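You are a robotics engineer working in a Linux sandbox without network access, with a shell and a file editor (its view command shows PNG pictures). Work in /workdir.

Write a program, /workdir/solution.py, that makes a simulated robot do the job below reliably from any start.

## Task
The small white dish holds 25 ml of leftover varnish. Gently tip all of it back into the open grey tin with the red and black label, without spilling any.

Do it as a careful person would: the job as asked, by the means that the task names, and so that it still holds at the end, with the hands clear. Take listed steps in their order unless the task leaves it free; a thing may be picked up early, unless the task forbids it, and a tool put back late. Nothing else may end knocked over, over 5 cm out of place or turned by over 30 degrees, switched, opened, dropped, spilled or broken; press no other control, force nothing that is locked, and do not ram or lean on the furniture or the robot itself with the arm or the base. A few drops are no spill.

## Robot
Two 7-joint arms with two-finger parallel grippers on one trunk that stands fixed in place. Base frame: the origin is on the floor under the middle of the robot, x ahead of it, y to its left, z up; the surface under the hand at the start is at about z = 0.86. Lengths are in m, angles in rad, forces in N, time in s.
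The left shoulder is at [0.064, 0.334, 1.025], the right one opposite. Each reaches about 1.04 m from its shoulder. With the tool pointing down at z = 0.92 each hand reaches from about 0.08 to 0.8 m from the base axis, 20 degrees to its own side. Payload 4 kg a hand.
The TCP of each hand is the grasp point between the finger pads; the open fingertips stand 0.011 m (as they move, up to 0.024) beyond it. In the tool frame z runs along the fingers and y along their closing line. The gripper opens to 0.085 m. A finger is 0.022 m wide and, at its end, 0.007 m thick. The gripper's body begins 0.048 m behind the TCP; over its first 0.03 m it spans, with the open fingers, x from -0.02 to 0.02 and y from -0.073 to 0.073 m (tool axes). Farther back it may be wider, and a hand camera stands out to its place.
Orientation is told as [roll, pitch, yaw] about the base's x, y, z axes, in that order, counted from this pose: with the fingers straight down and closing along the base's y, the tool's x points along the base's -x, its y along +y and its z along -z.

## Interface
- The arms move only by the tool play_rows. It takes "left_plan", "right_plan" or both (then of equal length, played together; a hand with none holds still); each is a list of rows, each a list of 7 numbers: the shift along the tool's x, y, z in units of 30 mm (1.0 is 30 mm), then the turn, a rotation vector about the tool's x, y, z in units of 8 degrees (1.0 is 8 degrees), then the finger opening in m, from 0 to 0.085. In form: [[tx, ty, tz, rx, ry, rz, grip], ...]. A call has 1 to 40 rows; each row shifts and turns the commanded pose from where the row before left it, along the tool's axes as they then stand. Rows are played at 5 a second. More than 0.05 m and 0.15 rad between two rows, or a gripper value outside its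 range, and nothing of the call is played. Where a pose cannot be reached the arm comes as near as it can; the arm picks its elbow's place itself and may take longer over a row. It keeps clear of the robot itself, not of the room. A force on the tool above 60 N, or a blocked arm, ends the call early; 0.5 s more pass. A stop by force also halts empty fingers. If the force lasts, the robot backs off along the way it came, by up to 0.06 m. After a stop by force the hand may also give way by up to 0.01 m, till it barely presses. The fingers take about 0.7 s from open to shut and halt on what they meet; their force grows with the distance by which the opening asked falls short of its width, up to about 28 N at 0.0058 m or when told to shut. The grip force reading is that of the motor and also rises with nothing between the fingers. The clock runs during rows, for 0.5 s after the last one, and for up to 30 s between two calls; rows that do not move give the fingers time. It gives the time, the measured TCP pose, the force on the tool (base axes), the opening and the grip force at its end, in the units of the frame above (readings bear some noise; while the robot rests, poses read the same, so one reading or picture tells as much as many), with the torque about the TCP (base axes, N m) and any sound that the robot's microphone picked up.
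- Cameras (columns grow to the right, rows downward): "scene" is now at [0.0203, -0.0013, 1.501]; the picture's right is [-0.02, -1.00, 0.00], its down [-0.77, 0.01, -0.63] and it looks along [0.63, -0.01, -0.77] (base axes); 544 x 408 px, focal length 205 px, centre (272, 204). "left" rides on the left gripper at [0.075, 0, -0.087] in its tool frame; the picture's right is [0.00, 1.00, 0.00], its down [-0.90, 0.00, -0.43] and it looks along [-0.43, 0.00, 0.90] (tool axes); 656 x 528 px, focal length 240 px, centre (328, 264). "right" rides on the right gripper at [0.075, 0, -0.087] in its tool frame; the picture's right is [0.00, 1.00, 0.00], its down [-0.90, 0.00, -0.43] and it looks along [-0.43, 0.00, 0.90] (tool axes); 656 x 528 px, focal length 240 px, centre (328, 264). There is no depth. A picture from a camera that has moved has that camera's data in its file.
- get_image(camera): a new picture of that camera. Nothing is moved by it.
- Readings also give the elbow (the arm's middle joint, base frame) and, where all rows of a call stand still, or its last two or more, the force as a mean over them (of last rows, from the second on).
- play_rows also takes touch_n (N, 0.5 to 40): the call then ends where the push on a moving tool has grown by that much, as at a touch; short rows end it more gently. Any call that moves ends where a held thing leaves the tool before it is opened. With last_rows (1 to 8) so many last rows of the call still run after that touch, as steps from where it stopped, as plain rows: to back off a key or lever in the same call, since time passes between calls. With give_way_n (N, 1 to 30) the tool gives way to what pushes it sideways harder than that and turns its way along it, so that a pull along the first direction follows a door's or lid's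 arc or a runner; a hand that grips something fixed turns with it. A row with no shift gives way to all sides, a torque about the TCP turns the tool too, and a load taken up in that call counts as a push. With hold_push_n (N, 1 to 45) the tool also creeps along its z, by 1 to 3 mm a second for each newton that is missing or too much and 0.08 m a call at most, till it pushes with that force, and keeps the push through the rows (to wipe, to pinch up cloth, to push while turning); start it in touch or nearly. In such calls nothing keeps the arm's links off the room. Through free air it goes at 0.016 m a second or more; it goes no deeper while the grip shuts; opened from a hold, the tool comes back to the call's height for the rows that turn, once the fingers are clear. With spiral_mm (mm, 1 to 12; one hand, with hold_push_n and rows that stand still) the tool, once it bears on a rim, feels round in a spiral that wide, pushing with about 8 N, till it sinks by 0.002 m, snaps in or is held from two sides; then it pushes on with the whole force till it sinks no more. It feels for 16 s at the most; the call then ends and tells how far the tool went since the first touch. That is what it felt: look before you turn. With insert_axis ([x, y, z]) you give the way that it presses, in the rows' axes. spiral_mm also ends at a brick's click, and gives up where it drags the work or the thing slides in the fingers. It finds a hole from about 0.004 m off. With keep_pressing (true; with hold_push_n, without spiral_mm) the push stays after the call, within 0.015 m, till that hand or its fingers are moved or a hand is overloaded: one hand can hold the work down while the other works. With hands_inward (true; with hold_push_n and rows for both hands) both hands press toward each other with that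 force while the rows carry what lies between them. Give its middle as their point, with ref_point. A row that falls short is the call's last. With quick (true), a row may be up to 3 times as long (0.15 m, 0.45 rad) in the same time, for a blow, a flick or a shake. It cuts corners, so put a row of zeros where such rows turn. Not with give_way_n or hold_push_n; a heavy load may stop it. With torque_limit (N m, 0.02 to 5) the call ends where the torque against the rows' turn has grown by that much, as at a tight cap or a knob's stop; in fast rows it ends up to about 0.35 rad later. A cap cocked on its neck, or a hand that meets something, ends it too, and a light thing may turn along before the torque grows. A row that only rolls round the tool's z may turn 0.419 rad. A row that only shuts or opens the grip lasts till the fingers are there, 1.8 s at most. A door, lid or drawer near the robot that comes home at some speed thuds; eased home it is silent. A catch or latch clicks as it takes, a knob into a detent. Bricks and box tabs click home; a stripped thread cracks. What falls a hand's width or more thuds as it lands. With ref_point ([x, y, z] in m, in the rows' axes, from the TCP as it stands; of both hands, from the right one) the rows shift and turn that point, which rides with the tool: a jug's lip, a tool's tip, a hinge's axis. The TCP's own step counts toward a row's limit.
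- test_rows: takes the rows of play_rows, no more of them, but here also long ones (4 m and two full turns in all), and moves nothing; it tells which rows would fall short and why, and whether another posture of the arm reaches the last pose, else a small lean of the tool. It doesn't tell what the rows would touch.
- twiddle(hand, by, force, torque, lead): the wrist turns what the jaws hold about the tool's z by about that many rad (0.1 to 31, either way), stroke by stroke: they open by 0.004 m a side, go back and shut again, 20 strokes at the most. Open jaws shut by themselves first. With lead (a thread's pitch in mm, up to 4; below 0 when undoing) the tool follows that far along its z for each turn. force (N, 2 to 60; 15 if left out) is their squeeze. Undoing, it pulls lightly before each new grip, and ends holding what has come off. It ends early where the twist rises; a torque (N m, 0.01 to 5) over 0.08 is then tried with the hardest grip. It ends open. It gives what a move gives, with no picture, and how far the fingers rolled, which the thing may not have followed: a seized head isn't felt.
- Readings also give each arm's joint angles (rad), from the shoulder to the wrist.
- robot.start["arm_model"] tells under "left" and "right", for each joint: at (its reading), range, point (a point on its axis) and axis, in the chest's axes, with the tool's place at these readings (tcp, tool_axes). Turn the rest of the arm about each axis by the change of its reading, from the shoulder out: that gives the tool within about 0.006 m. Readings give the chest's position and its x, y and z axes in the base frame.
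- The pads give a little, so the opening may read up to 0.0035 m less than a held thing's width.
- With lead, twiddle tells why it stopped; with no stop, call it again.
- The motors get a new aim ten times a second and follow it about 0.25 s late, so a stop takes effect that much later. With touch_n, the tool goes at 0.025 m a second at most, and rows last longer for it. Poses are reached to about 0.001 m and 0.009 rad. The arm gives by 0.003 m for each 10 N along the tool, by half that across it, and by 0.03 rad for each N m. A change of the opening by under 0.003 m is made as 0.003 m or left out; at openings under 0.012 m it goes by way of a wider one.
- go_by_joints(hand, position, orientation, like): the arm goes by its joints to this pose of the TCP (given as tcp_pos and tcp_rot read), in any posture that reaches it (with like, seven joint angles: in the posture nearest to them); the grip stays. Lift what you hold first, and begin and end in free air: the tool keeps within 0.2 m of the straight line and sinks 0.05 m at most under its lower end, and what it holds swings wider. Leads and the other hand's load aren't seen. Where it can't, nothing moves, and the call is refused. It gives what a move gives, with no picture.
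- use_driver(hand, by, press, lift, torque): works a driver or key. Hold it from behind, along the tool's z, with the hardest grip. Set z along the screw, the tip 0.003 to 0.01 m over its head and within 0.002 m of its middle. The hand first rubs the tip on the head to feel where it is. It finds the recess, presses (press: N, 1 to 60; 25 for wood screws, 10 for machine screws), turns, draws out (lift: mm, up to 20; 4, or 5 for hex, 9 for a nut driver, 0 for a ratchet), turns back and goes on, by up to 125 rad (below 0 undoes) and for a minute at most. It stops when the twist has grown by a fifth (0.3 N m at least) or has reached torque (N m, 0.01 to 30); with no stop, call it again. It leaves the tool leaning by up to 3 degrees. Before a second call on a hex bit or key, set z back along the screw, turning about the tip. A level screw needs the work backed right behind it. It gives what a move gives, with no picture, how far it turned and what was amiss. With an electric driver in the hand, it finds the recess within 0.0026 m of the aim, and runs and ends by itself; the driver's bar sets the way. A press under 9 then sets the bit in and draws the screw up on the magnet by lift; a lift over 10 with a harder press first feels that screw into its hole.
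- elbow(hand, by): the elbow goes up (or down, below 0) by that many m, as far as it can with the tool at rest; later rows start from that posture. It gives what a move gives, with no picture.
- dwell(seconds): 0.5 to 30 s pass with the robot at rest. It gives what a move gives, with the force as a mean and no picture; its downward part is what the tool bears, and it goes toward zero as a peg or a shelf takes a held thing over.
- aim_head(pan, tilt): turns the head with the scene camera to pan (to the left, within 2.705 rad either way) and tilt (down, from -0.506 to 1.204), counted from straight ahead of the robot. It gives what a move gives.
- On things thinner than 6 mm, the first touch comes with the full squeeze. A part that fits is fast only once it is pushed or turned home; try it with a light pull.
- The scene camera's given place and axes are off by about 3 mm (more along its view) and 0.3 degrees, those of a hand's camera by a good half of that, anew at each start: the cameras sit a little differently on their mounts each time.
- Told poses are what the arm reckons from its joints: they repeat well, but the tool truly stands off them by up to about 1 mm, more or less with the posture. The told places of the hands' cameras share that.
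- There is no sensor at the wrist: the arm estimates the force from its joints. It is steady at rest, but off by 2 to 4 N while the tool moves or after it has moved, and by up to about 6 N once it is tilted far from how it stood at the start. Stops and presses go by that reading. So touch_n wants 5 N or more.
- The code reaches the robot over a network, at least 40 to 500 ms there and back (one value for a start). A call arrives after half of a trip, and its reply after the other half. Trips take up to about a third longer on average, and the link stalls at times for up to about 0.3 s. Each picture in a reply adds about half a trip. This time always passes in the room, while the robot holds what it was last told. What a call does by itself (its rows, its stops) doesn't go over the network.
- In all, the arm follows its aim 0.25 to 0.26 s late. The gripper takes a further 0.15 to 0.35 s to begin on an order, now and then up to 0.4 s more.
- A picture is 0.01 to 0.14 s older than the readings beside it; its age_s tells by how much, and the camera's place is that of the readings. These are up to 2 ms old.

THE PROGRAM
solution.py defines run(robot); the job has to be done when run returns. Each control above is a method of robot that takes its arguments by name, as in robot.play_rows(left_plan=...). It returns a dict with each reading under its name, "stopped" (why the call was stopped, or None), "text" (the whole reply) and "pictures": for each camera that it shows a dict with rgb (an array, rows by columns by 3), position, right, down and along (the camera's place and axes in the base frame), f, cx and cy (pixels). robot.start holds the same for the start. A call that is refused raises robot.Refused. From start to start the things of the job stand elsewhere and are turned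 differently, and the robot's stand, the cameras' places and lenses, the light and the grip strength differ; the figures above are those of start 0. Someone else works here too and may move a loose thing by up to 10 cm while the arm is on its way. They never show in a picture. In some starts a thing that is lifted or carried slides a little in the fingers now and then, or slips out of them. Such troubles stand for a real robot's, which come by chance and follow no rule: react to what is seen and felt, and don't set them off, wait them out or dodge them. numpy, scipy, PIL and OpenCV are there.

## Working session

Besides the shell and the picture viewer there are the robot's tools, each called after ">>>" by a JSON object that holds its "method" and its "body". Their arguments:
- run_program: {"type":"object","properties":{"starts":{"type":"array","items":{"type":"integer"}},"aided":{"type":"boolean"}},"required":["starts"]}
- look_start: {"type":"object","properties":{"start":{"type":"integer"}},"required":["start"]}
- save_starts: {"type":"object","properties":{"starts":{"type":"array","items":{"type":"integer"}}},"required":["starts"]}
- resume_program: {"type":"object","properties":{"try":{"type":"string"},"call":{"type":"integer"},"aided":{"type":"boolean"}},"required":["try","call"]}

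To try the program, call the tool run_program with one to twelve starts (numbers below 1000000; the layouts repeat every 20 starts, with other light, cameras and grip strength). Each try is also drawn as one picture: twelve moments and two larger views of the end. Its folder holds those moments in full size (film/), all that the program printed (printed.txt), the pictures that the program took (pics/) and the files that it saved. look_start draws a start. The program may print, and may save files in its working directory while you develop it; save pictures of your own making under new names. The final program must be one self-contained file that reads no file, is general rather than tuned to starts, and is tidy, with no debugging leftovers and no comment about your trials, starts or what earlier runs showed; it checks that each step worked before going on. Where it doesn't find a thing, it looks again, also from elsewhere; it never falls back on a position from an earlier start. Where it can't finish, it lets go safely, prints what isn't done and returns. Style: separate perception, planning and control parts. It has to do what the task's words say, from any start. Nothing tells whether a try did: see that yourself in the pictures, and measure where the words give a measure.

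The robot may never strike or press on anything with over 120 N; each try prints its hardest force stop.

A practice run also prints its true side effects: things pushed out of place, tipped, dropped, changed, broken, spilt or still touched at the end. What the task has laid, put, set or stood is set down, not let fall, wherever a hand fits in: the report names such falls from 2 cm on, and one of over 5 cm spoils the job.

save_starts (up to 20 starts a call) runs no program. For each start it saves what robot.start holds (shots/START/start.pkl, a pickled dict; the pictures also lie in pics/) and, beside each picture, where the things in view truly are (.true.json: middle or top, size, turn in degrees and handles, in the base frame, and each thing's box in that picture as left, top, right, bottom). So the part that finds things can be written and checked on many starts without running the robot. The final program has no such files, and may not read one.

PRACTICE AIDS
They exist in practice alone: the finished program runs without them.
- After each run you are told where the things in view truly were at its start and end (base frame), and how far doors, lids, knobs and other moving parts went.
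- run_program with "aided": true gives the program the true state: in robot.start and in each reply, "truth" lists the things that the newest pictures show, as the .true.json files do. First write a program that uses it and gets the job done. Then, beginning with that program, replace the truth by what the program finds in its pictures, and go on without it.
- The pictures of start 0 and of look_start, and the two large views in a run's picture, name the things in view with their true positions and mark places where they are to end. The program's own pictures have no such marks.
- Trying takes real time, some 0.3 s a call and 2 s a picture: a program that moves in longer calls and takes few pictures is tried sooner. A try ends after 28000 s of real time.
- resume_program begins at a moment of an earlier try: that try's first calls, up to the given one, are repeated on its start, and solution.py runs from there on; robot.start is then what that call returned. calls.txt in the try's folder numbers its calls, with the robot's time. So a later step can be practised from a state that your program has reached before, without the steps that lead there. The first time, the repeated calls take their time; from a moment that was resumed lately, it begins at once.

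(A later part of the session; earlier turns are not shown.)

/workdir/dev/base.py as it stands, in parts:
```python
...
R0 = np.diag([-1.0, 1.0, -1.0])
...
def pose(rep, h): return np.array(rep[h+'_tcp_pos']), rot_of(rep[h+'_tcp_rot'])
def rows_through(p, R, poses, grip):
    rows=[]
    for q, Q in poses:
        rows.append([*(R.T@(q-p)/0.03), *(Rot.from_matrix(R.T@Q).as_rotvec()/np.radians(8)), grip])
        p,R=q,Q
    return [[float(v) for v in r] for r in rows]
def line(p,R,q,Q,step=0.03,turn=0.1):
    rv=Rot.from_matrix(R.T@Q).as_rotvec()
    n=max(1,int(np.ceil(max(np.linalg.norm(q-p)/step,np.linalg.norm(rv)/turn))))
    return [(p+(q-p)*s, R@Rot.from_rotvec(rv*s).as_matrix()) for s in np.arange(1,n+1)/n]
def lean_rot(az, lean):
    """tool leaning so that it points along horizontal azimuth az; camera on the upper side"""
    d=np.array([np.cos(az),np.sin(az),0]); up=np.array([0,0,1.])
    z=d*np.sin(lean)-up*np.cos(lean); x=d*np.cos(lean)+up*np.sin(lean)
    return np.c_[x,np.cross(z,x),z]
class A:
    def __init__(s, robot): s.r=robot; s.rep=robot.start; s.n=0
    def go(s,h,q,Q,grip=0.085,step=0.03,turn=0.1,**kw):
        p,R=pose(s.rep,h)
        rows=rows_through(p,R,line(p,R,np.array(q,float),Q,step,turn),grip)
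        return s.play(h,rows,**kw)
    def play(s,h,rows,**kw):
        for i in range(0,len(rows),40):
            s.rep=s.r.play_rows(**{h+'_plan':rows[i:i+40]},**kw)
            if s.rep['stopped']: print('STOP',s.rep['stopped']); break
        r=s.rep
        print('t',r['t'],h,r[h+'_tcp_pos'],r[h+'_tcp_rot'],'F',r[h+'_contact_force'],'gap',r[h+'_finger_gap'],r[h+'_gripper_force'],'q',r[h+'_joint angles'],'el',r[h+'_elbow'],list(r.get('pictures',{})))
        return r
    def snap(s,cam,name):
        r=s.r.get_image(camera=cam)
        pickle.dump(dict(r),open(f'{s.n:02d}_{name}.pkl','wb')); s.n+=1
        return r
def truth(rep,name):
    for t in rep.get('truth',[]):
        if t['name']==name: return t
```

>>> {"method": "run_program", "body": {"starts": [0], "aided": true}}

```text
start 0: the program ran to its end; ended at 22 s after 18 calls; force stops 0; side effects: none; picture: runs/002_start0/film.png
truly, at the start (base frame, m): glue dish middle [0.499, -0.11, 0.881], turned 115.0 degrees; polyurethane tin middle [0.357, -0.171, 0.926], turned -137.0 degrees; sander switch middle [0.307, -0.079, 0.999], slid to -0.004 (shut -0.004, open 0.004); clamp trigger middle [0.401, -0.413, 0.948], turned to -0.0 degrees (shut 0.0, open 22.0); green-jawed bar clamp middle [0.345, -0.456, 0.904], turned 70.0 degrees; clamp release lever middle [0.435, -0.406, 0.948], turned to -0.0 degrees (shut 0.0, open 14.0); speed dial middle [0.238, 0.003, 1.012], turned to 100.0 degrees (shut 0.0, open 200.0); block plane middle [0.3, -0.347, 0.926], turned 33.0 degrees; clamp trigger middle [0.313, -0.429, 0.942], turned to -0.0 degrees (shut 0.0, open 22.0); black-jawed bar clamp middle [0.4, -0.433, 0.915], turned 60.0 degrees; sliding jaw middle [0.439, -0.443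, 0.953], slid to -0.0 (shut -0.04, open 0.15); clamp release lever middle [0.346, -0.432, 0.931], turned to -0.0 degrees (shut 0.0, open 14.0); cardboard box lid middle [0.307, -0.35, 0.904], turned to -0.0 degrees (shut 0.0, open 150.0); clamp trigger middle [0.46, -0.373, 0.925], turned to -0.0 degrees (shut 0.0, open 22.0); black-jawed bar clamp middle [0.491, -0.381, 0.945], turned 79.0 degrees; beer caddy middle [0.392, 0.206, 0.942], turned 32.0 degrees
truly, at the end (base frame, m): glue dish middle [0.499, -0.11, 0.881], turned 115.0 degrees; polyurethane tin middle [0.357, -0.171, 0.926], turned -137.0 degrees; mains adapter middle [0.632, -0.147, 0.88], turned 82.0 degrees; wood shaving middle [0.616, -0.068, 0.863], turned -20.0 degrees; barrel plug middle [0.697, -0.104, 0.864], turned 100.0 degrees; spring clamp handle middle [0.63, -0.211, 0.869], turned to -0.0 degrees (shut 0.0, open 34.0); green-jawed bar clamp middle [0.554, -0.359, 0.913], turned 68.0 degrees; spring clamp middle [0.648, -0.233, 0.869], turned -145.0 degrees; wood shaving middle [0.553, 0.002, 0.871], turned 175.0 degrees; adapter lead middle [0.661, -0.255, 0.886]; black-jawed bar clamp middle [0.502, -0.358, 0.895], turned 79.0 degrees; wood shaving middle [0.519, 0.004, 0.869], turned -130.0 degrees; black-jawed bar clamp middle [0.491, -0.381, 0.945], turned 79.0 degrees; square pine stub middle [0.683, -0.275, 0.869], turned -8.0 degrees; polyurethane tin lid middle [0.68, 0.05, 0.863], turned 90.0 degrees; shellac tin lid middle [0.835, -0.21, 0.981], turned 110.0 degrees
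truly, parts that move: sander switch slides from -4 (shut) to 4 (open) mm: -4 at the start, -4 to -4 on the way, -4 at the end; clamp trigger turns from 0 (shut) to 22 (open) degrees: -0 at the start, -0 to -0 on the way, -0 at the end; clamp release lever turns from 0 (shut) to 14 (open) degrees: -0 at the start, -0 to -0 on the way, -0 at the end; speed dial turns from 0 (shut) to 200 (open) degrees: 100 at the start, 100 to 100 on the way, 100 at the end; clamp trigger turns from 0 (shut) to 22 (open) degrees: -0 at the start, -0 to -0 on the way, -0 at the end; sliding jaw slides from -40 (shut) to 150 (open) mm: -0 at the start, -0 to -0 on the way, -0 at the end; clamp release lever turns from 0 (shut) to 14 (open) degrees: -0 at the start, -0 to -0 on the way, -0 at the end; cardboard box lid turns from 0 (shut) to 150 (open) degrees: -0 at the start, -0 to -0 on the way, -0 at the end
 3.042] el [0.058, 0.3361, 1.4461] []
t: 2.8
left_tcp_pos: [0.3497, 0.3006, 1.25]
left_tcp_rot: [-0.003, -0.002, 0.001]
left_contact_force: [1.6, 0.3, -0.4]
left_torque: [0.05, 0.11, -0.03]
left_finger_gap: 0.0852
left_gripper_force: 0.1
left_joint angles: [0.332, -0.012, 0.234, 1.213, 0.0, 1.939, 3.042]
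left_elbow: [0.058, 0.3361, 1.4461]
right_tcp_pos: [0.3522, -0.2963, 1.1958]
right_tcp_rot: [0.0, 0.0, 0.0]
right_contact_force: [-0.1, 0.3, -0.2]
right_torque: [0.03, -0.09, 0.11]
right_finger_gap: 0.0852
right_gripper_force: 0.1
right_joint angles: [1.826, -0.379, 1.15, 1.44, 0.358, 1.845, 2.538]
right_elbow: [0.1069, -0.4732, 1.418]
left joints allow a turn about the tool's z of: [0.0, -6.109]
chest position: [-0.0001, -0.0001, 1.0248]
chest axes: [[1.0, 0.0, 0.0], [0.0, 1.0, 0.0], [0.0, 0.0, 1.0]]
head pan, tilt: [-0.016, 0.885]
t 4.8 right [0.4496, -0.1406, 1.1501] [-0.003, 0.004, -0.002] F [-0.5, -0.3, -0.5] gap 0.0852 0.0 q [2.841, -0.506, 1.843, 1.203, 0.496, 1.77, 2.283] el [0.254, -0.3759, 1.3961] []
taken dict_keys(['stopped', 'text', 'taken', 'truth', 'pictures'])
t 6.4 right [0.3905, -0.1708, 1.06] [0.0, -0.002, 0.0] F [0.1, 0.3, 0.2] gap 0.0852 0.0 q [2.51, -0.401, 1.689, 1.686, 0.405, 1.419, 2.265] el [0.195, -0.4142, 1.4149] []
t 8.2 right [0.5203, -0.1086, 1.0605] [0.0, 0.004, 0.0] F [1.5, 0.1, 0.5] gap 0.0852 0.0 q [2.998, -0.698, 1.977, 1.19, 0.63, 1.621, 2.264] el [0.325, -0.3541, 1.3509] []
t 11.8 right [0.4988, -0.111, 1.0512] [0.009, 0.523, -1.218] F [0.8, 1.1, 0.1] gap 0.0852 0.0 q [2.669, -0.658, 2.077, 1.382, 0.047, 1.325, 1.447] el [0.292, -0.4321, 1.3611] []
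t 13.6 right [0.4989, -0.1094, 0.9608] [-0.002, 0.696, -1.22] F [0.9, 0.7, 0.3] gap 0.0852 0.1 q [2.594, -0.859, 2.075, 1.548, 0.031, 1.103, 1.578] el [0.337, -0.4809, 1.3042] []
t 15.6 right [0.4991, -0.111, 1.081] [0.007, 0.7, -1.218] F [1.4, 1.5, -0.6] gap 0.0852 0.1 q [2.578, -0.726, 1.991, 1.342, -0.045, 1.37, 1.489] el [0.3, -0.465, 1.3432] []
t 18.5 right [0.579, -0.1118, 1.0922] [0.105, 0.232, -0.398] F [1.8, -0.8, -0.3] gap 0.0852 0.0 q [3.06, -0.969, 1.702, 0.67, 0.806, 1.969, 1.979] el [0.4031, -0.3462, 1.2682] []
t 20.3 right [0.6194, -0.1091, 0.9301] [0.003, 0.001, 0.002] F [0.6, -0.1, -0.7] gap 0.0852 0.1 q [3.019, -1.121, 1.751, 1.077, 1.089, 1.634, 2.217] el [0.435, -0.3629, 1.214] []
t 21.8 right [0.6192, -0.1115, 1.0038] [0.009, -0.002, -0.007] F [1.1, 0.5, 0.0] gap 0.0852 0.0 q [3.058, -1.044, 1.71, 0.92, 1.059, 1.773, 2.281] el [0.4199, -0.347, 1.242] []
```

```bash
cd /workdir; ls -R runs/002_start0 | head -50; cat runs/002_start0/calls.txt | cut -c1-300; head -c 1500 runs/002_start0/printed.txt
```

```text
runs/002_start0:
00_over.pkl
01_tin.pkl
02_mid.pkl
03_lean30.pkl
04_lean30.pkl
05_lean40.pkl
06_lean40.pkl
07_far.pkl
calls.txt
film
film.png
pics
printed.txt
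solution.py

runs/002_start0/film:
00_0s.png
01_6s.png
02_6s.png
03_12s.png
04_12s.png
05_12s.png
06_12s.png
07_14s.png
08_14s.png
09_20s.png
10_20s.png
11_22s.png

runs/002_start0/pics:
000_left.json
000_left.png
000_right.json
000_right.png
000_scene.json
000_scene.png
003_right.json
003_right.png
006_right.json
006_right.png
008_right.json
008_right.png
011_right.json
011_right.png
012_scene.json
012_scene.png
014_right.json
014_right.png
015_scene.json
1 2.8 s play_rows
2 4.8 s play_rows
3 4.9 s get_image
4 6.4 s play_rows
5 6.5 s get_image
6 8.2 s play_rows
7 8.3 s get_image
8 11.8 s play_rows
9 11.9 s get_image
10 12.1 s get_image
11 13.6 s play_rows
12 13.7 s get_image
13 13.9 s get_image
14 15.6 s play_rows
15 18.5 s play_rows
16 20.3 s play_rows
17 20.4 s get_image
18 21.8 s play_rows
<class 'list'> [{'name': 'glue dish', 'centre': [0.499, -0.11, 0.881], 'size': [0.068, 0.066, 0.031], 'yaw': 115.0, 'tilt': 0, 'foot_top_z': [0.866, 0.897]}, {'name': 'polyurethane tin', 'centre': [0.357, -0.171, 0.926], 'size': [0.106, 0.106, 0.12], 'yaw': -137.0, 'tilt': 0, 'foot_top_z': [0.866, 0.986]}, {'name': 'sander switch', 'centre': [0.307, -0.079, 0.999], 'moves': 'slides', 'axis': [-0.79, -0.62, 0.0], 'now': -0.004, 'shut_open': [-0.004, 0.004]}, {'name': 'clamp trigger', 'centre': [0.401, -0.413, 0.948], 'moves': 'turns', 'axis': [-0.01, 0.13, 0.99], 'pivot': [0.431, -0.426, 0.95], 'now': -0.0, '
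t 2.8 left [0.3497, 0.3006, 1.25] [-0.003, -0.002, 0.001] F [1.6, 0.3, -0.4] gap 0.0852 0.1 q [0.332, -0.012, 0.234, 1.213, 0.0, 1.939, 3.042] el [0.058, 0.3361, 1.4461] []
t: 2.8
left_tcp_pos: [0.3497, 0.3006, 1.25]
left_tcp_rot: [-0.003, -0.002, 0.001]
left_contact_force: [1.6, 0.3, -0.4]
left_torque: [0.05, 0.11, -0.03]
left_finger_gap: 0.0852
left_gripper_force: 0.1
left_joint angles: [0.332, -0.012, 0.234, 1.213, 0.0, 1.939, 3.042]
left_elbow: [0.058, 0.3361, 1.4461]
right_tcp_pos: [0.3522, -0.2963, 1.1958]
right_tcp_rot: [0.0, 0.0, 0.0]
right_contact_force: [-0.1, 0.3, -0.2]
right_torque: [0.03, -0.09, 0.11]
right_finger_gap: 0.0852
right_gripper_force: 0.1
right_joint angles: [1.826, -0.379, 1.15, 1.44, 0.358, 1.845, 2.538]
right_elbow: [0.1069, -0.4732, 1.418]
left joints allow a turn about the tool's z of: [0.0, -6.109]
chest position: [-0.0001, -0.0001, 1.0248]
```

```bash
cd /workdir; cat > dev/sheet.py <<'EOF'
import sys
from PIL import Image
out=sys.argv[1]; cols=int(sys.argv[2]); fs=sys.argv[3:]
ims=[Image.open(f).convert('RGB') for f in fs]
w=max(i.width for i in ims); h=max(i.height for i in ims)
W=Image.new('RGB',(w*cols,h*((len(ims)+cols-1)//cols)))
for k,i in enumerate(ims): W.paste(i,(w*(k%cols),h*(k//cols)))
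W.save(out)
EOF
P=runs/002_start0/pics; python3 dev/sheet.py pics/a.png 2 $P/003_right.png $P/006_right.png $P/008_right.png $P/011_right.png $P/014_right.png $P/015_scene.png
```

```text
(no output)
```

View /workdir/pics/a.png

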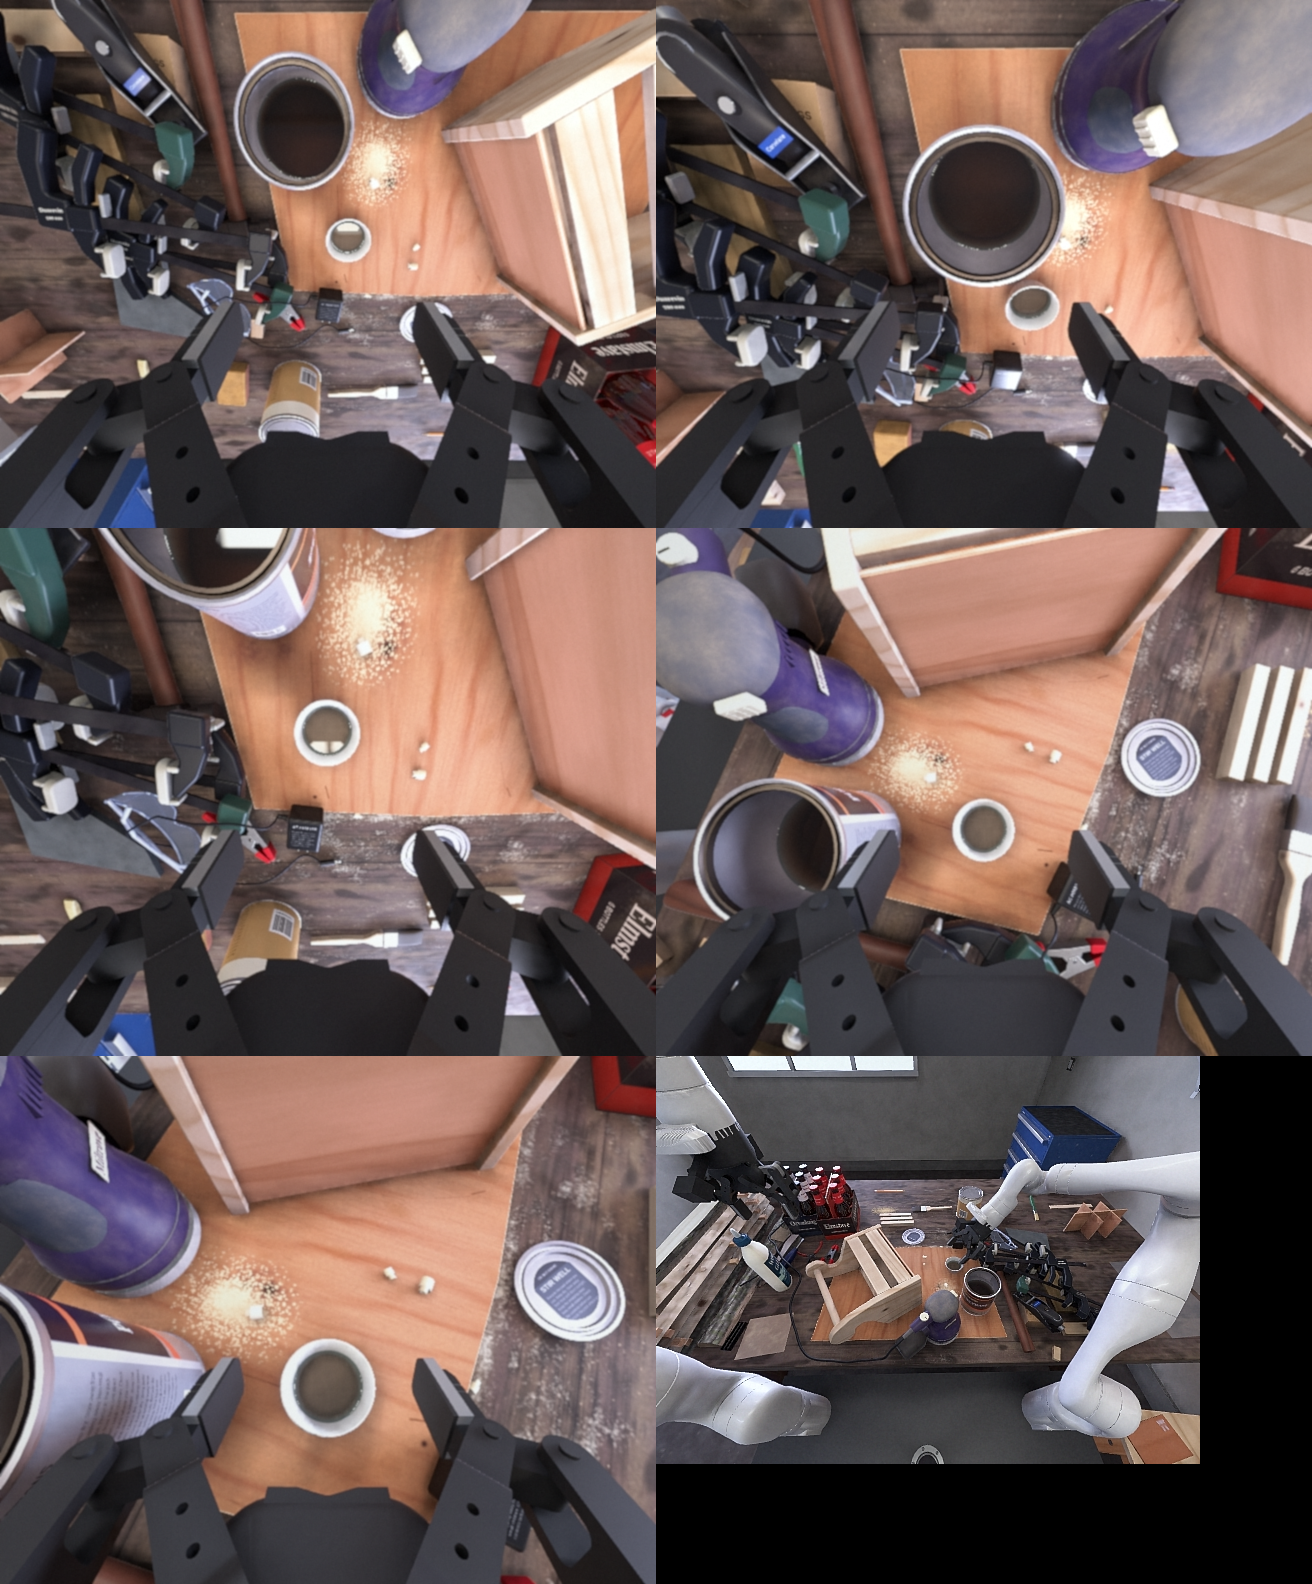

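```bash
cd /workdir; cat > dev/geo.py <<'EOF'
import numpy as np, json, cv2, pickle
from PIL import Image
def load(path):
    p=json.load(open(path+'.json')); p={k:(np.array(v) if isinstance(v,list) else v) for k,v in p.items()}
    p['rgb']=np.array(Image.open(path+'.png').convert('RGB')); return p
def proj(p,X):
    d=np.asarray(X)-p['position']; z=d@p['along']
    return np.stack([p['cx']+p['f']*(d@p['right'])/z, p['cy']+p['f']*(d@p['down'])/z],-1)
def ortho(p,c,z,half,res):
    n=int(2*half/res); g=(np.arange(n)-(n-1)/2)*res
    X=np.stack([c[0]-g[:,None]+0*g[None], c[1]-g[None]+0*g[:,None], np.full((n,n),z)],-1)
    uv=proj(p,X).astype(np.float32)-0.5
    return cv2.remap(p['rgb'],uv[...,0],uv[...,1],cv2.INTER_CUBIC)
EOF
python3 - <<'EOF'
import sys; sys.path.insert(0,'dev')
from geo import *
P='runs/002_start0/pics/'
rows=[]
r=[]
for n in ['006_right','008_right','014_right','017_right']:
    p=load(P+n); im=ortho(p,(0.499,-0.11),0.897,0.05,0.00025)
    for R in (0.033,): cv2.circle(im,(200,200),int(R/0.00025),(255,0,0),1)
    r.append(im)
rows.append(np.hstack(r)); r=[]
for n in ['003_right','006_right','011_right','000_left']:
    p=load(P+n); im=ortho(p,(0.357,-0.171),0.986,0.07,0.00035)
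    for R in (0.053,0.042): cv2.circle(im,(200,200),int(R/0.00035),(255,0,0),1)
    r.append(im[:400,:400])
rows.append(np.hstack(r))
Image.fromarray(np.vstack(rows)).save('pics/a.png')
p=load(P+'017_right'); u=proj(p,[0.499,-0.11,0.881]).astype(int); print(u)
Image.fromarray(p['rgb']).crop((max(0,u[0]-130),0,u[0]+130,200)).resize((1040,800),Image.BICUBIC).save('pics/b.png')
EOF
```

```text
Traceback (most recent call last):
  File "<stdin>", line 7, in <module>
  File "/workdir/dev/geo.py", line 4, in load
    p=json.load(open(path+'.json')); p={k:(np.array(v) if isinstance(v,list) else v) for k,v in p.items()}
                ~~~~^^^^^^^^^^^^^^
FileNotFoundError: [Errno 2] No such file or directory: 'runs/002_start0/pics/017_right.json'
```

View /workdir/pics/a.png

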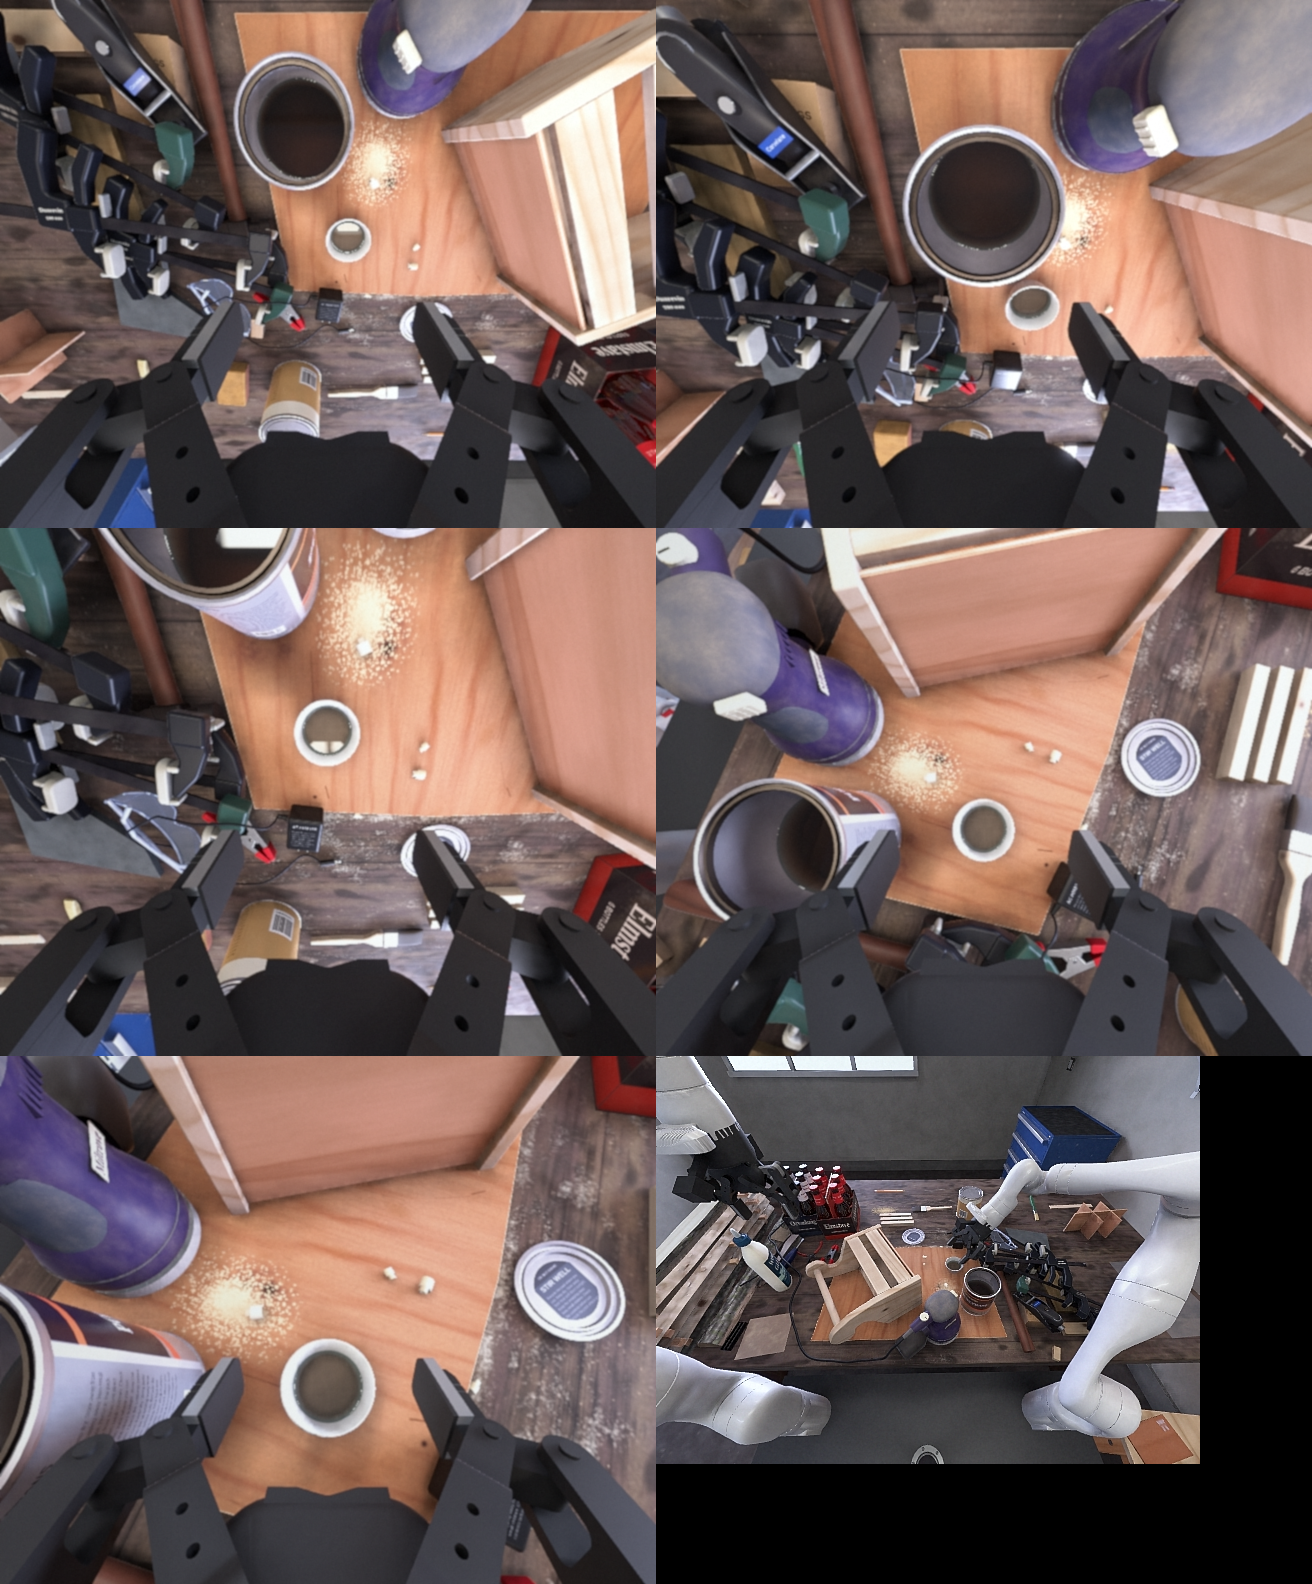

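```bash
cd /workdir; ls runs/002_start0/pics | grep png | tr '\n' ' '; python3 - <<'EOF'
import sys,glob; sys.path.insert(0,'dev')
from geo import *
P='runs/002_start0/pics/'
last=sorted(glob.glob(P+'*_right.png'))[-1][len(P):-4]
rows=[]
r=[]
for n in ['006_right','008_right','014_right',last]:
    p=load(P+n); im=ortho(p,(0.499,-0.11),0.897,0.05,0.0003125)
    for R in (0.033,): cv2.circle(im,(160,160),int(R/0.0003125),(255,0,0),1)
    r.append(im)
rows.append(np.hstack(r)); r=[]
for n in ['003_right','006_right','011_right','000_left']:
    p=load(P+n); im=ortho(p,(0.357,-0.171),0.986,0.064,0.0004)
    for R in (0.053,0.042): cv2.circle(im,(160,160),int(R/0.0004),(255,0,0),1)
    r.append(im[:320,:320])
rows.append(np.hstack(r))
Image.fromarray(np.vstack(rows)).save('pics/a.png')
p=load(P+last); u=proj(p,[0.499,-0.11,0.881]).astype(int); print(u)
Image.fromarray(p['rgb']).crop((max(0,u[0]-130),0,u[0]+130,200)).resize((780,600),Image.BICUBIC).save('pics/b.png')
EOF
```

```text
000_left.png 000_right.png 000_scene.png 003_right.png 006_right.png 008_right.png 011_right.png 012_scene.png 014_right.png 015_scene.png 020_right.png [325  35]
```

View /workdir/pics/a.png

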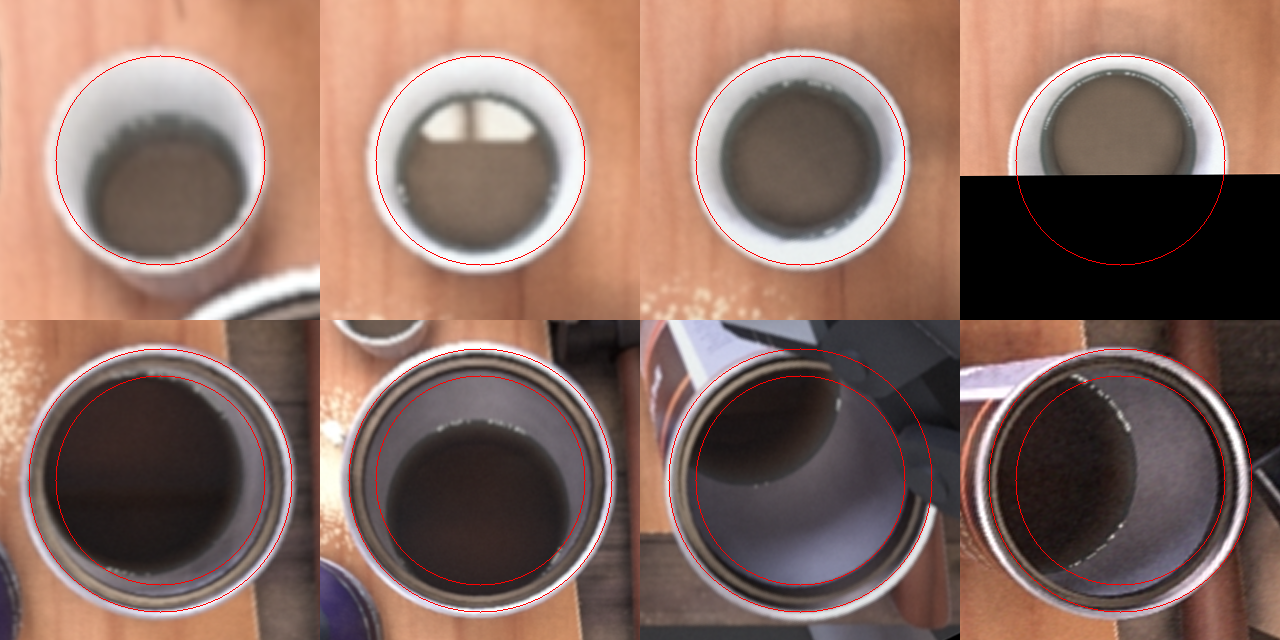

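View /workdir/pics/b.png

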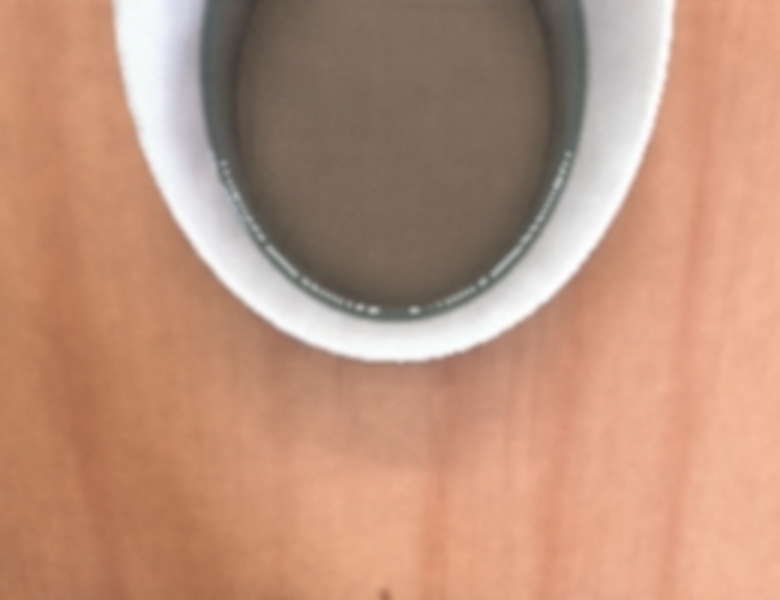

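```bash
cd /workdir; python3 - <<'EOF'
s=open('dev/base.py').read()
s=s.replace("""    def __init__(s, robot): s.r=robot; s.rep=robot.start; s.n=0
    def go(s,h,q,Q,grip=0.085,step=0.03,turn=0.1,**kw):
        p,R=pose(s.rep,h)
        rows=rows_through(p,R,line(p,R,np.array(q,float),Q,step,turn),grip)
        return s.play(h,rows,**kw)
""","""    def __init__(s, robot): s.r=robot; s.rep=robot.start; s.n=0; s.cmd={h:pose(s.rep,h) for h in ('left','right')}
    def go(s,h,q,Q,grip=0.085,step=0.03,turn=0.1,**kw):
        p,R=s.cmd[h]
        return s.path(h,line(p,R,np.array(q,float),Q,step,turn),grip,**kw)
    def path(s,h,poses,grip,**kw):
        p,R=s.cmd[h]
        r=s.play(h,rows_through(p,R,poses,grip),**kw)
        m=pose(r,h); q,Q=poses[-1]
        e=np.linalg.norm(m[0]-q); ea=Rot.from_matrix(m[1].T@Q).magnitude()
        print('   err',round(e,4),round(ea,3))
        s.cmd[h]=poses[-1] if e<0.004 and ea<0.03 and not r['stopped'] else m
        if e>0.004: print(r['text'][:600])
        return r
    def test(s,h,poses,grip=0.085):
        p,R=s.cmd[h]
        return s.r.test_rows(**{h+'_plan':rows_through(p,R,poses,grip)})
""")
open('dev/base.py','w').write(s)
EOF
cat dev/base.py > solution.py; cat >> solution.py <<'EOF'
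def look_at(cam, target, up=np.array([0,0,1.])):
    al=np.array(target,float)-cam; al/=np.linalg.norm(al)
    right=np.cross(al,up); right/=np.linalg.norm(right); down=np.cross(al,right)
    C=np.c_[right,down,al]; Ct=np.array([[0,1,0],[-0.9026,0,-0.4305],[-0.4305,0,0.9026]]).T
    R=C@Ct.T
    return np.array(cam)-R@np.array([0.075,0,-0.087]), R
def run(robot):
    a=A(robot)
    dish=np.array(truth(robot.start,'glue dish')['centre']); dish[2]=0.897
    tin=np.array(truth(robot.start,'polyurethane tin')['centre']); tin[2]=0.986
    a.go('left',[0.45,0.3,1.25],R0)
    az=np.radians(110); lean=np.radians(42)
    Q=lean_rot(az,lean)
    a.go('right',dish+[0,0,0.2],Q)
    a.go('right',dish+[0,0,0.06],Q)
    r=a.snap('right','pre')
    g=dish+[0,0,-0.003]
    a.go('right',g,Q,step=0.01,touch_n=8)
    a.snap('right','at')
    r=a.play('right',[[0,0,0,0,0,0,0.06]]*3); print(r['text'])
    r=a.snap('right','grip'); print(truth(r,'glue dish'))
    a.go('right',g+[0,0,0.16],Q,grip=0.06,step=0.008)
    r=a.snap('right','lift'); print(truth(r,'glue dish'))
    d=np.array([np.cos(az),np.sin(az),0])
    lip_t=Q.T@(dish+0.034*d-g)
    def pp(th):
        R=lean_rot(az,lean-th)
        h=0.022+0.025*max(0,np.cos(th))
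        return tin-0.012*d+[0,0,h]-R@lip_t, R
    a.go('right',*pp(0),grip=0.06,step=0.008)
    a.snap('right','over')
    print(a.test('right',[pp(np.radians(t)) for t in range(5,125,5)],0.06))
    t0=0
    for t1 in (30,45,60,75,90,100):
        a.path('right',[pp(np.radians(t)) for t in np.arange(t0+1.5,t1+0.1,1.5)],0.06)
        r=a.snap('right',f'p{t1}'); print(t1,truth(r,'glue dish'))
        t0=t1
    a.snap('scene','p')
    robot.dwell(seconds=4)
    a.snap('right','drain')
    a.path('right',[pp(np.radians(t)) for t in np.arange(t0-4,-0.1,-4)],0.06)
    r=a.snap('right','back'); print(truth(r,'glue dish'))
    a.go('right',g+[0,0,0.16],Q,grip=0.06,step=0.02)
    a.go('right',g+[0,0,0.02],Q,grip=0.06,step=0.02)
    a.go('right',g+[0,0,-0.002],Q,grip=0.06,step=0.003,touch_n=6)
    a.play('right',[[0,0,0,0,0,0,0.085]]*3)
    a.go('right',g+[0,0,0.15],Q,step=0.02)
    r=a.snap('right','end'); print(truth(r,'glue dish'))
EOF
```

```text
(no output)
```

>>> {"method": "run_program", "body": {"starts": [0], "aided": true}}

```text
start 0: the program crashed; ended at 39 s after 24 calls; force stops 0; side effects: glue dish tipped; glue dish is still touched; picture: runs/003_start0/film.png
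truly, at the start (base frame, m): glue dish middle [0.499, -0.11, 0.881], turned 115.0 degrees; polyurethane tin middle [0.357, -0.171, 0.926], turned -137.0 degrees; sander switch middle [0.307, -0.079, 0.999], slid to -0.004 (shut -0.004, open 0.004); clamp trigger middle [0.401, -0.413, 0.948], turned to -0.0 degrees (shut 0.0, open 22.0); green-jawed bar clamp middle [0.345, -0.456, 0.904], turned 70.0 degrees; clamp release lever middle [0.435, -0.406, 0.948], turned to -0.0 degrees (shut 0.0, open 14.0); speed dial middle [0.238, 0.003, 1.012], turned to 100.0 degrees (shut 0.0, open 200.0); block plane middle [0.3, -0.347, 0.926], turned 33.0 degrees; clamp trigger middle [0.313, -0.429, 0.942], turned to -0.0 degrees (shut 0.0, open 22.0); black-jawed bar clamp middle [0.4, -0.433, 0.915], turned 60.0 degrees; sliding jaw middle [0.439, -0.443, 0.953], slid to -0.0 (shut -0.04, open 0.15); clamp release lever middle [0.346, -0.432, 0.931], turned to -0.0 degrees (shut 0.0, open 14.0); cardboard box lid middle [0.307, -0.35, 0.904], turned to -0.0 degrees (shut 0.0, open 150.0); clamp trigger middle [0.46, -0.373, 0.925], turned to -0.0 degrees (shut 0.0, open 22.0); black-jawed bar clamp middle [0.491, -0.381, 0.945], turned 79.0 degrees; beer caddy middle [0.392, 0.206, 0.942], turned 32.0 degrees
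truly, at the end (base frame, m): glue dish middle [0.373, -0.203, 1.047], turned 111.0 degrees; polyurethane tin middle [0.357, -0.171, 0.926], turned -137.0 degrees; sander switch middle [0.307, -0.079, 0.999], slid to -0.004 (shut -0.004, open 0.004); black-jawed bar clamp middle [0.491, -0.381, 0.945], turned 79.0 degrees; claw hammer middle [0.346, -0.299, 0.872], turned 4.0 degrees; green-jawed bar clamp middle [0.345, -0.456, 0.904], turned 70.0 degrees; black-jawed bar clamp middle [0.4, -0.433, 0.915], turned 60.0 degrees; orbital sander middle [0.255, -0.019, 0.951], turned 128.0 degrees; wood shaving middle [0.418, -0.074, 0.871], turned 120.0 degrees; block plane middle [0.3, -0.347, 0.926], turned 33.0 degrees; cardboard box lid middle [0.307, -0.35, 0.904], turned to -0.0 degrees (shut 0.0, open 150.0); speed dial middle [0.238, 0.003, 1.012], turned to 100.0 degrees (shut 0.0, open 200.0); clamp trigger middle [0.46, -0.373, 0.925], turned to -0.0 degrees (shut 0.0, open 22.0); black-jawed bar clamp middle [0.502, -0.358, 0.895], turned 79.0 degrees; small cardboard box middle [0.307, -0.35, 0.882], turned 86.0 degrees; clamp trigger middle [0.401, -0.413, 0.948], turned to -0.0 degrees (shut 0.0, open 22.0)
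truly, parts that move: sander switch slides from -4 (shut) to 4 (open) mm: -4 at the start, -4 to -4 on the way, -4 at the end; clamp trigger turns from 0 (shut) to 22 (open) degrees: -0 at the start, -0 to -0 on the way, -0 at the end; clamp release lever turns from 0 (shut) to 14 (open) degrees: -0 at the start, -0 to -0 on the way, -0 at the end; speed dial turns from 0 (shut) to 200 (open) degrees: 100 at the start, 100 to 100 on the way, 100 at the end; clamp trigger turns from 0 (shut) to 22 (open) degrees: -0 at the start, -0 to -0 on the way, -0 at the end; sliding jaw slides from -40 (shut) to 150 (open) mm: -0 at the start, -0 to -0 on the way, -0 at the end; clamp release lever turns from 0 (shut) to 14 (open) degrees: -0 at the start, -0 to -0 on the way, -0 at the end; cardboard box lid turns from 0 (shut) to 150 (open) degrees: -0 at the start, -0 to -0 on the way, -0 at the end
2 15.7 q [2.8, -0.236, 1.97, 1.785, 0.497, 1.442, 0.97] el [0.152, -0.3479, 1.4351] []
   err 0.0012 0.003
60 {'name': 'glue dish', 'centre': [0.375, -0.21, 1.045], 'size': [0.068, 0.066, 0.031], 'yaw': 111.0, 'tilt': 58, 'foot_top_z': [1.005, 1.084]}
t 36.9 right [0.3657, -0.1923, 1.048] [-0.002, -0.576, -1.224] F [0.0, -0.7, -1.4] gap 0.0652 15.5 q [3.063, -0.515, 1.798, 1.773, 0.805, 1.787, 0.511] el [0.262, -0.3332, 1.3939] []
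   err 0.0019 0.004
75 {'name': 'glue dish', 'centre': [0.372, -0.203, 1.046], 'size': [0.068, 0.066, 0.031], 'yaw': 113.0, 'tilt': 73, 'foot_top_z': [1.008, 1.084]}
t 38.2 right [0.3668, -0.1925, 1.0482] [0.011, -0.593, -1.236] F [-0.9, -1.0, -0.4] gap 0.0652 16.1 q [3.06, -0.728, 1.546, 1.777, 0.906, 2.004, 0.291] el [0.335, -0.341, 1.3429] []
   err 0.0107 0.245
t: 38.2
left_tcp_pos: [0.4496, 0.3, 1.2505]
left_tcp_rot: [0.0, -0.001, 0.002]
left_contact_force: [-0.5, -0.3, 0.5]
left_torque: [0.11, -0.01, 0.1]
left_finger_gap: 0.0852
left_gripper_force: 0.2
left_joint angles: [0.059, 0.248, -0.024, 0.906, 0.007, 1.986, 3.061]
left_elbow: [0.1631, 0.3291, 1.4331]
right_tcp_pos: [0.3668, -0.1925, 1.0482]
right_tcp_rot: [0.011, -0.593, -1.236]
right_contact_force: [-0.9, -1.0, -0.4]
right_torque: [0.51, 0.03, 0.21]
right_finger_gap: 0.0652
right_gripper_force: 16.1
right_joint angles: [3.06, -0.728, 1.546, 1.777, 0.906, 2.004, 0.291]
right_elbow: [0.335, -
90 {'name': 'glue dish', 'centre': [0.373, -0.203, 1.047], 'size': [0.068, 0.066, 0.031], 'yaw': 111.0, 'tilt': 74, 'foot_top_z': [1.009, 1.085]}
Traceback (most recent call last):
  File "solution.py", line 87, in run
    a.path('right',[pp(np.radians(t)) for t in np.arange(t0+1.5,t1+0.1,1.5)],0.06)
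    ~~~~~~^^^^^^^^^^^^^^^^^^^^^^^^^^^^^^^^^^^^^^^^^^^^^^^^^^^^^^^^^^^^^^^^^^^^^^^^
  File "solution.py", line 29, in path
    r=s.play(h,rows_through(p,R,poses,grip),**kw)
  File "solution.py", line 41, in play
    s.rep=s.r.play_rows(**{h+'_plan':rows[i:i+40]},**kw)
          ~~~~~~~~~~~~~^^^^^^^^^^^^^^^^^^^^^^^^^^^^^^^^^
Refused: row 1 steps farther than a row can; nothing moved
```

```bash
cd /workdir; grep -v '^left\|^chest\|^head' runs/003_start0/printed.txt | cut -c1-900 | head -70; ls runs/003_start0/pics | grep png | tr '\n' ' '
```

```text
t 2.7 left [0.4499, 0.2998, 1.2503] [-0.002, 0.0, 0.0] F [0.9, 0.5, -0.2] gap 0.0852 0.1 q [0.056, 0.25, -0.026, 0.906, 0.003, 1.986, 3.061] el [0.164, 0.3299, 1.4329] []
   err 0.0004 0.002
t 6.3 right [0.4994, -0.11, 1.0969] [-0.003, 0.733, -1.222] F [0.9, 1.6, 0.9] gap 0.0852 0.1 q [2.595, -0.707, 2.044, 1.3, -0.117, 1.419, 1.52] el [0.297, -0.4572, 1.3479] []
   err 0.0004 0.003
t 7.9 right [0.499, -0.1098, 0.9571] [-0.003, 0.737, -1.227] F [2.4, 0.4, 0.9] gap 0.0852 0.0 q [2.595, -0.86, 2.121, 1.553, -0.035, 1.096, 1.644] el [0.3371, -0.481, 1.303] []
   err 0.0002 0.006
t 11.2 right [0.4982, -0.1098, 0.8941] [-0.003, 0.735, -1.227] F [1.5, 1.0, 0.9] gap 0.0852 0.2 q [2.613, -0.956, 2.166, 1.618, 0.019, 0.969, 1.682] el [0.3621, -0.489, 1.272] []
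   err 0.0008 0.004
t 13.6 right [0.4982, -0.1099, 0.8944] [-0.003, 0.733, -1.227] F [1.6, 0.9, 1.4] gap 0.0668 26.7 q [2.613, -0.955, 2.166, 1.618, 0.019, 0.969, 1.681] el [0.3621, -0.489, 1.272] []
t: 13.6
right_tcp_pos: [0.4982, -0.1099, 0.8944]
right_tcp_rot: [-0.003, 0.733, -1.227]
right_contact_force: [1.6, 0.9, 1.4]
right_mean force: [1.54, 0.96, 1.34]
right_torque: [0.08, 0.17, 0.13]
right_finger_gap: 0.0668
right_gripper_force: 26.7
right_joint angles: [2.613, -0.955, 2.166, 1.618, 0.019, 0.969, 1.681]
right_elbow: [0.3621, -0.489, 1.272]
right joints allow a turn about the tool's z of: [5.236, -2.269]
{'name': 'glue dish', 'centre': [0.498, -0.11, 0.881], 'size': [0.068, 0.066, 0.031], 'yaw': 114.0, 'tilt': 0, 'foot_top_z': [0.866, 0.897]}
t 18.6 right [0.4986, -0.1105, 1.0552] [-0.002, 0.733, -1.227] F [1.3, -0.5, -1.1] gap 0.066 25.3 q [2.58, -0.742, 2.051, 1.4, -0.093, 1.312, 1.555] el [0.305, -0.4671, 1.339] []
   err 0.0014 0.004
{'name': 'glue dish', 'centre': [0.499, -0.111, 1.042], 'size': [0.068, 0.066, 0.031], 'yaw': 111.0, 'tilt': 1, 'foot_top_z': [1.026, 1.059]}
t 23.6 right [0.3734, -0.2143, 1.0304] [-0.002, 0.733, -1.229] F [0.6, 1.7, 0.6] gap 0.0656 16.7 q [2.053, -0.576, 1.88, 1.855, -0.182, 1.25, 1.824] el [0.176, -0.5218, 1.381] []
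   err 0.0008 0.006
{'stopped': None, 'text': 'right hand would fall short: row 16, 17, 18, 19, 20, 21, 22, 23, 24 (row 16: joint 1 at its end (1 is at the shoulder); short by 0.003 m and 0.07 rad; another posture of the arm reaches the last pose)', 'right hand would fall short': 'row 16, 17, 18, 19, 20, 21, 22, 23, 24 (row 16: joint 1 at its end (1 is at the shoulder); short by 0.003 m and 0.07 rad; another posture of the arm reaches the last pose)', 'truth': [{'name': 'glue dish', 'centre': [0.375, -0.215, 1.018], 'size': [0.068, 0.066, 0.031], 'yaw': 111.0, 'tilt': 6, 'foot_top_z': [0.999, 1.038]}, {'name': 'polyurethane tin', 'centre': [0.357, -0.171, 0.926], 'size': [0.106, 0.106, 0.12], 'yaw': -137.0, 'tilt': 0, 'foot_top_z': [0.866, 0.986]}, {'name': 'sander switch', 'centre': [0.307, -0.079, 0.999], 'moves': 'slides', 'axis': [-0.79, -0.62, 0.0], 'now': -0.004, 'shut_open': [-0.004, 0.004]}, {'name'
t 28.5 right [0.3722, -0.2109, 1.0446] [0.002, 0.212, -1.225] F [0.7, 0.3, 0.9] gap 0.0656 16.3 q [2.168, -0.204, 1.852, 1.817, -0.016, 1.272, 1.609] el [0.1161, -0.3881, 1.4382] []
   err 0.0009 0.005
30 {'name': 'glue dish', 'centre': [0.376, -0.218, 1.035], 'size': [0.068, 0.066, 0.031], 'yaw': 111.0, 'tilt': 29, 'foot_top_z': [1.003, 1.067]}
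t 31.3 right [0.3709, -0.2067, 1.0484] [0.002, -0.049, -1.223] F [-0.3, 1.3, -1.2] gap 0.0652 15.8 q [2.403, -0.154, 1.883, 1.801, 0.201, 1.306, 1.346] el [0.1124, -0.359, 1.442] []
   err 0.0012 0.004
45 {'name': 'glue dish', 'centre': [0.376, -0.215, 1.041], 'size': [0.068, 0.066, 0.031], 'yaw': 111.0, 'tilt': 44, 'foot_top_z': [1.003, 1.079]}
t 34.1 right [0.3688, -0.2002, 1.049] [0.0, -0.314, -1.225] F [1.0, -1.6, -0.5] gap 0.0652 15.7 q [2.8, -0.236, 1.97, 1.785, 0.497, 1.442, 0.97] el [0.152, -0.3479, 1.4351] []
   err 0.0012 0.003
60 {'name': 'glue dish', 'centre': [0.375, -0.21, 1.045], 'size': [0.068, 0.066, 0.031], 'yaw': 111.0, 'tilt': 58, 'foot_top_z': [1.005, 1.084]}
t 36.9 right [0.3657, -0.1923, 1.048] [-0.002, -0.576, -1.224] F [0.0, -0.7, -1.4] gap 0.0652 15.5 q [3.063, -0.515, 1.798, 1.773, 0.805, 1.787, 0.511] el [0.262, -0.3332, 1.3939] []
   err 0.0019 0.004
75 {'name': 'glue dish', 'centre': [0.372, -0.203, 1.046], 'size': [0.068, 0.066, 0.031], 'yaw': 113.0, 'tilt': 73, 'foot_top_z': [1.008, 1.084]}
t 38.2 right [0.3668, -0.1925, 1.0482] [0.011, -0.593, -1.236] F [-0.9, -1.0, -0.4] gap 0.0652 16.1 q [3.06, -0.728, 1.546, 1.777, 0.906, 2.004, 0.291] el [0.335, -0.341, 1.3429] []
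   err 0.0107 0.245
t: 38.2
right_tcp_pos: [0.3668, -0.1925, 1.0482]
right_tcp_rot: [0.011, -0.593, -1.236]
right_contact_force: [-0.9, -1.0, -0.4]
right_torque: [0.51, 0.03, 0.21]
right_finger_gap: 0.0652
right_gripper_force: 16.1
right_joint angles: [3.06, -0.728, 1.546, 1.777, 0.906, 2.004, 0.291]
right_elbow: [0.335, -
90 {'name': 'glue dish', 'centre': [0.373, -0.203, 1.047], 'size': [0.068, 0.066, 0.031], 'yaw': 111.0, 'tilt': 74, 'foot_top_z': [1.009, 1.085]}
Traceback (most recent call last):
  File "solution.py", line 87, in run
    a.path('right',[pp(np.radians(t)) for t in np.arange(t0+1.5,t1+0.1,1.5)],0.06)
    ~~~~~~^^^^^^^^^^^^^^^^^^^^^^^^^^^^^^^^^^^^^^^^^^^^^^^^^^^^^^^^^^^^^^^^^^^^^^^^
  File "solution.py", line 29, in path
    r=s.play(h,rows_through(p,R,poses,grip),**kw)
  File "solution.py", line 41, in play
    s.rep=s.r.play_rows(**{h+'_plan':rows[i:i+40]},**kw)
          ~~~~~~~~~~~~~^^^^^^^^^^^^^^^^^^^^^^^^^^^^^^^^^
Refused: row 1 steps farther than a row can; nothing moved
000_left.png 000_right.png 000_scene.png 005_right.png 007_right.png 010_right.png 013_right.png 015_right.png 019_right.png 022_right.png 024_right.png 027_right.png 029_right.png 
```

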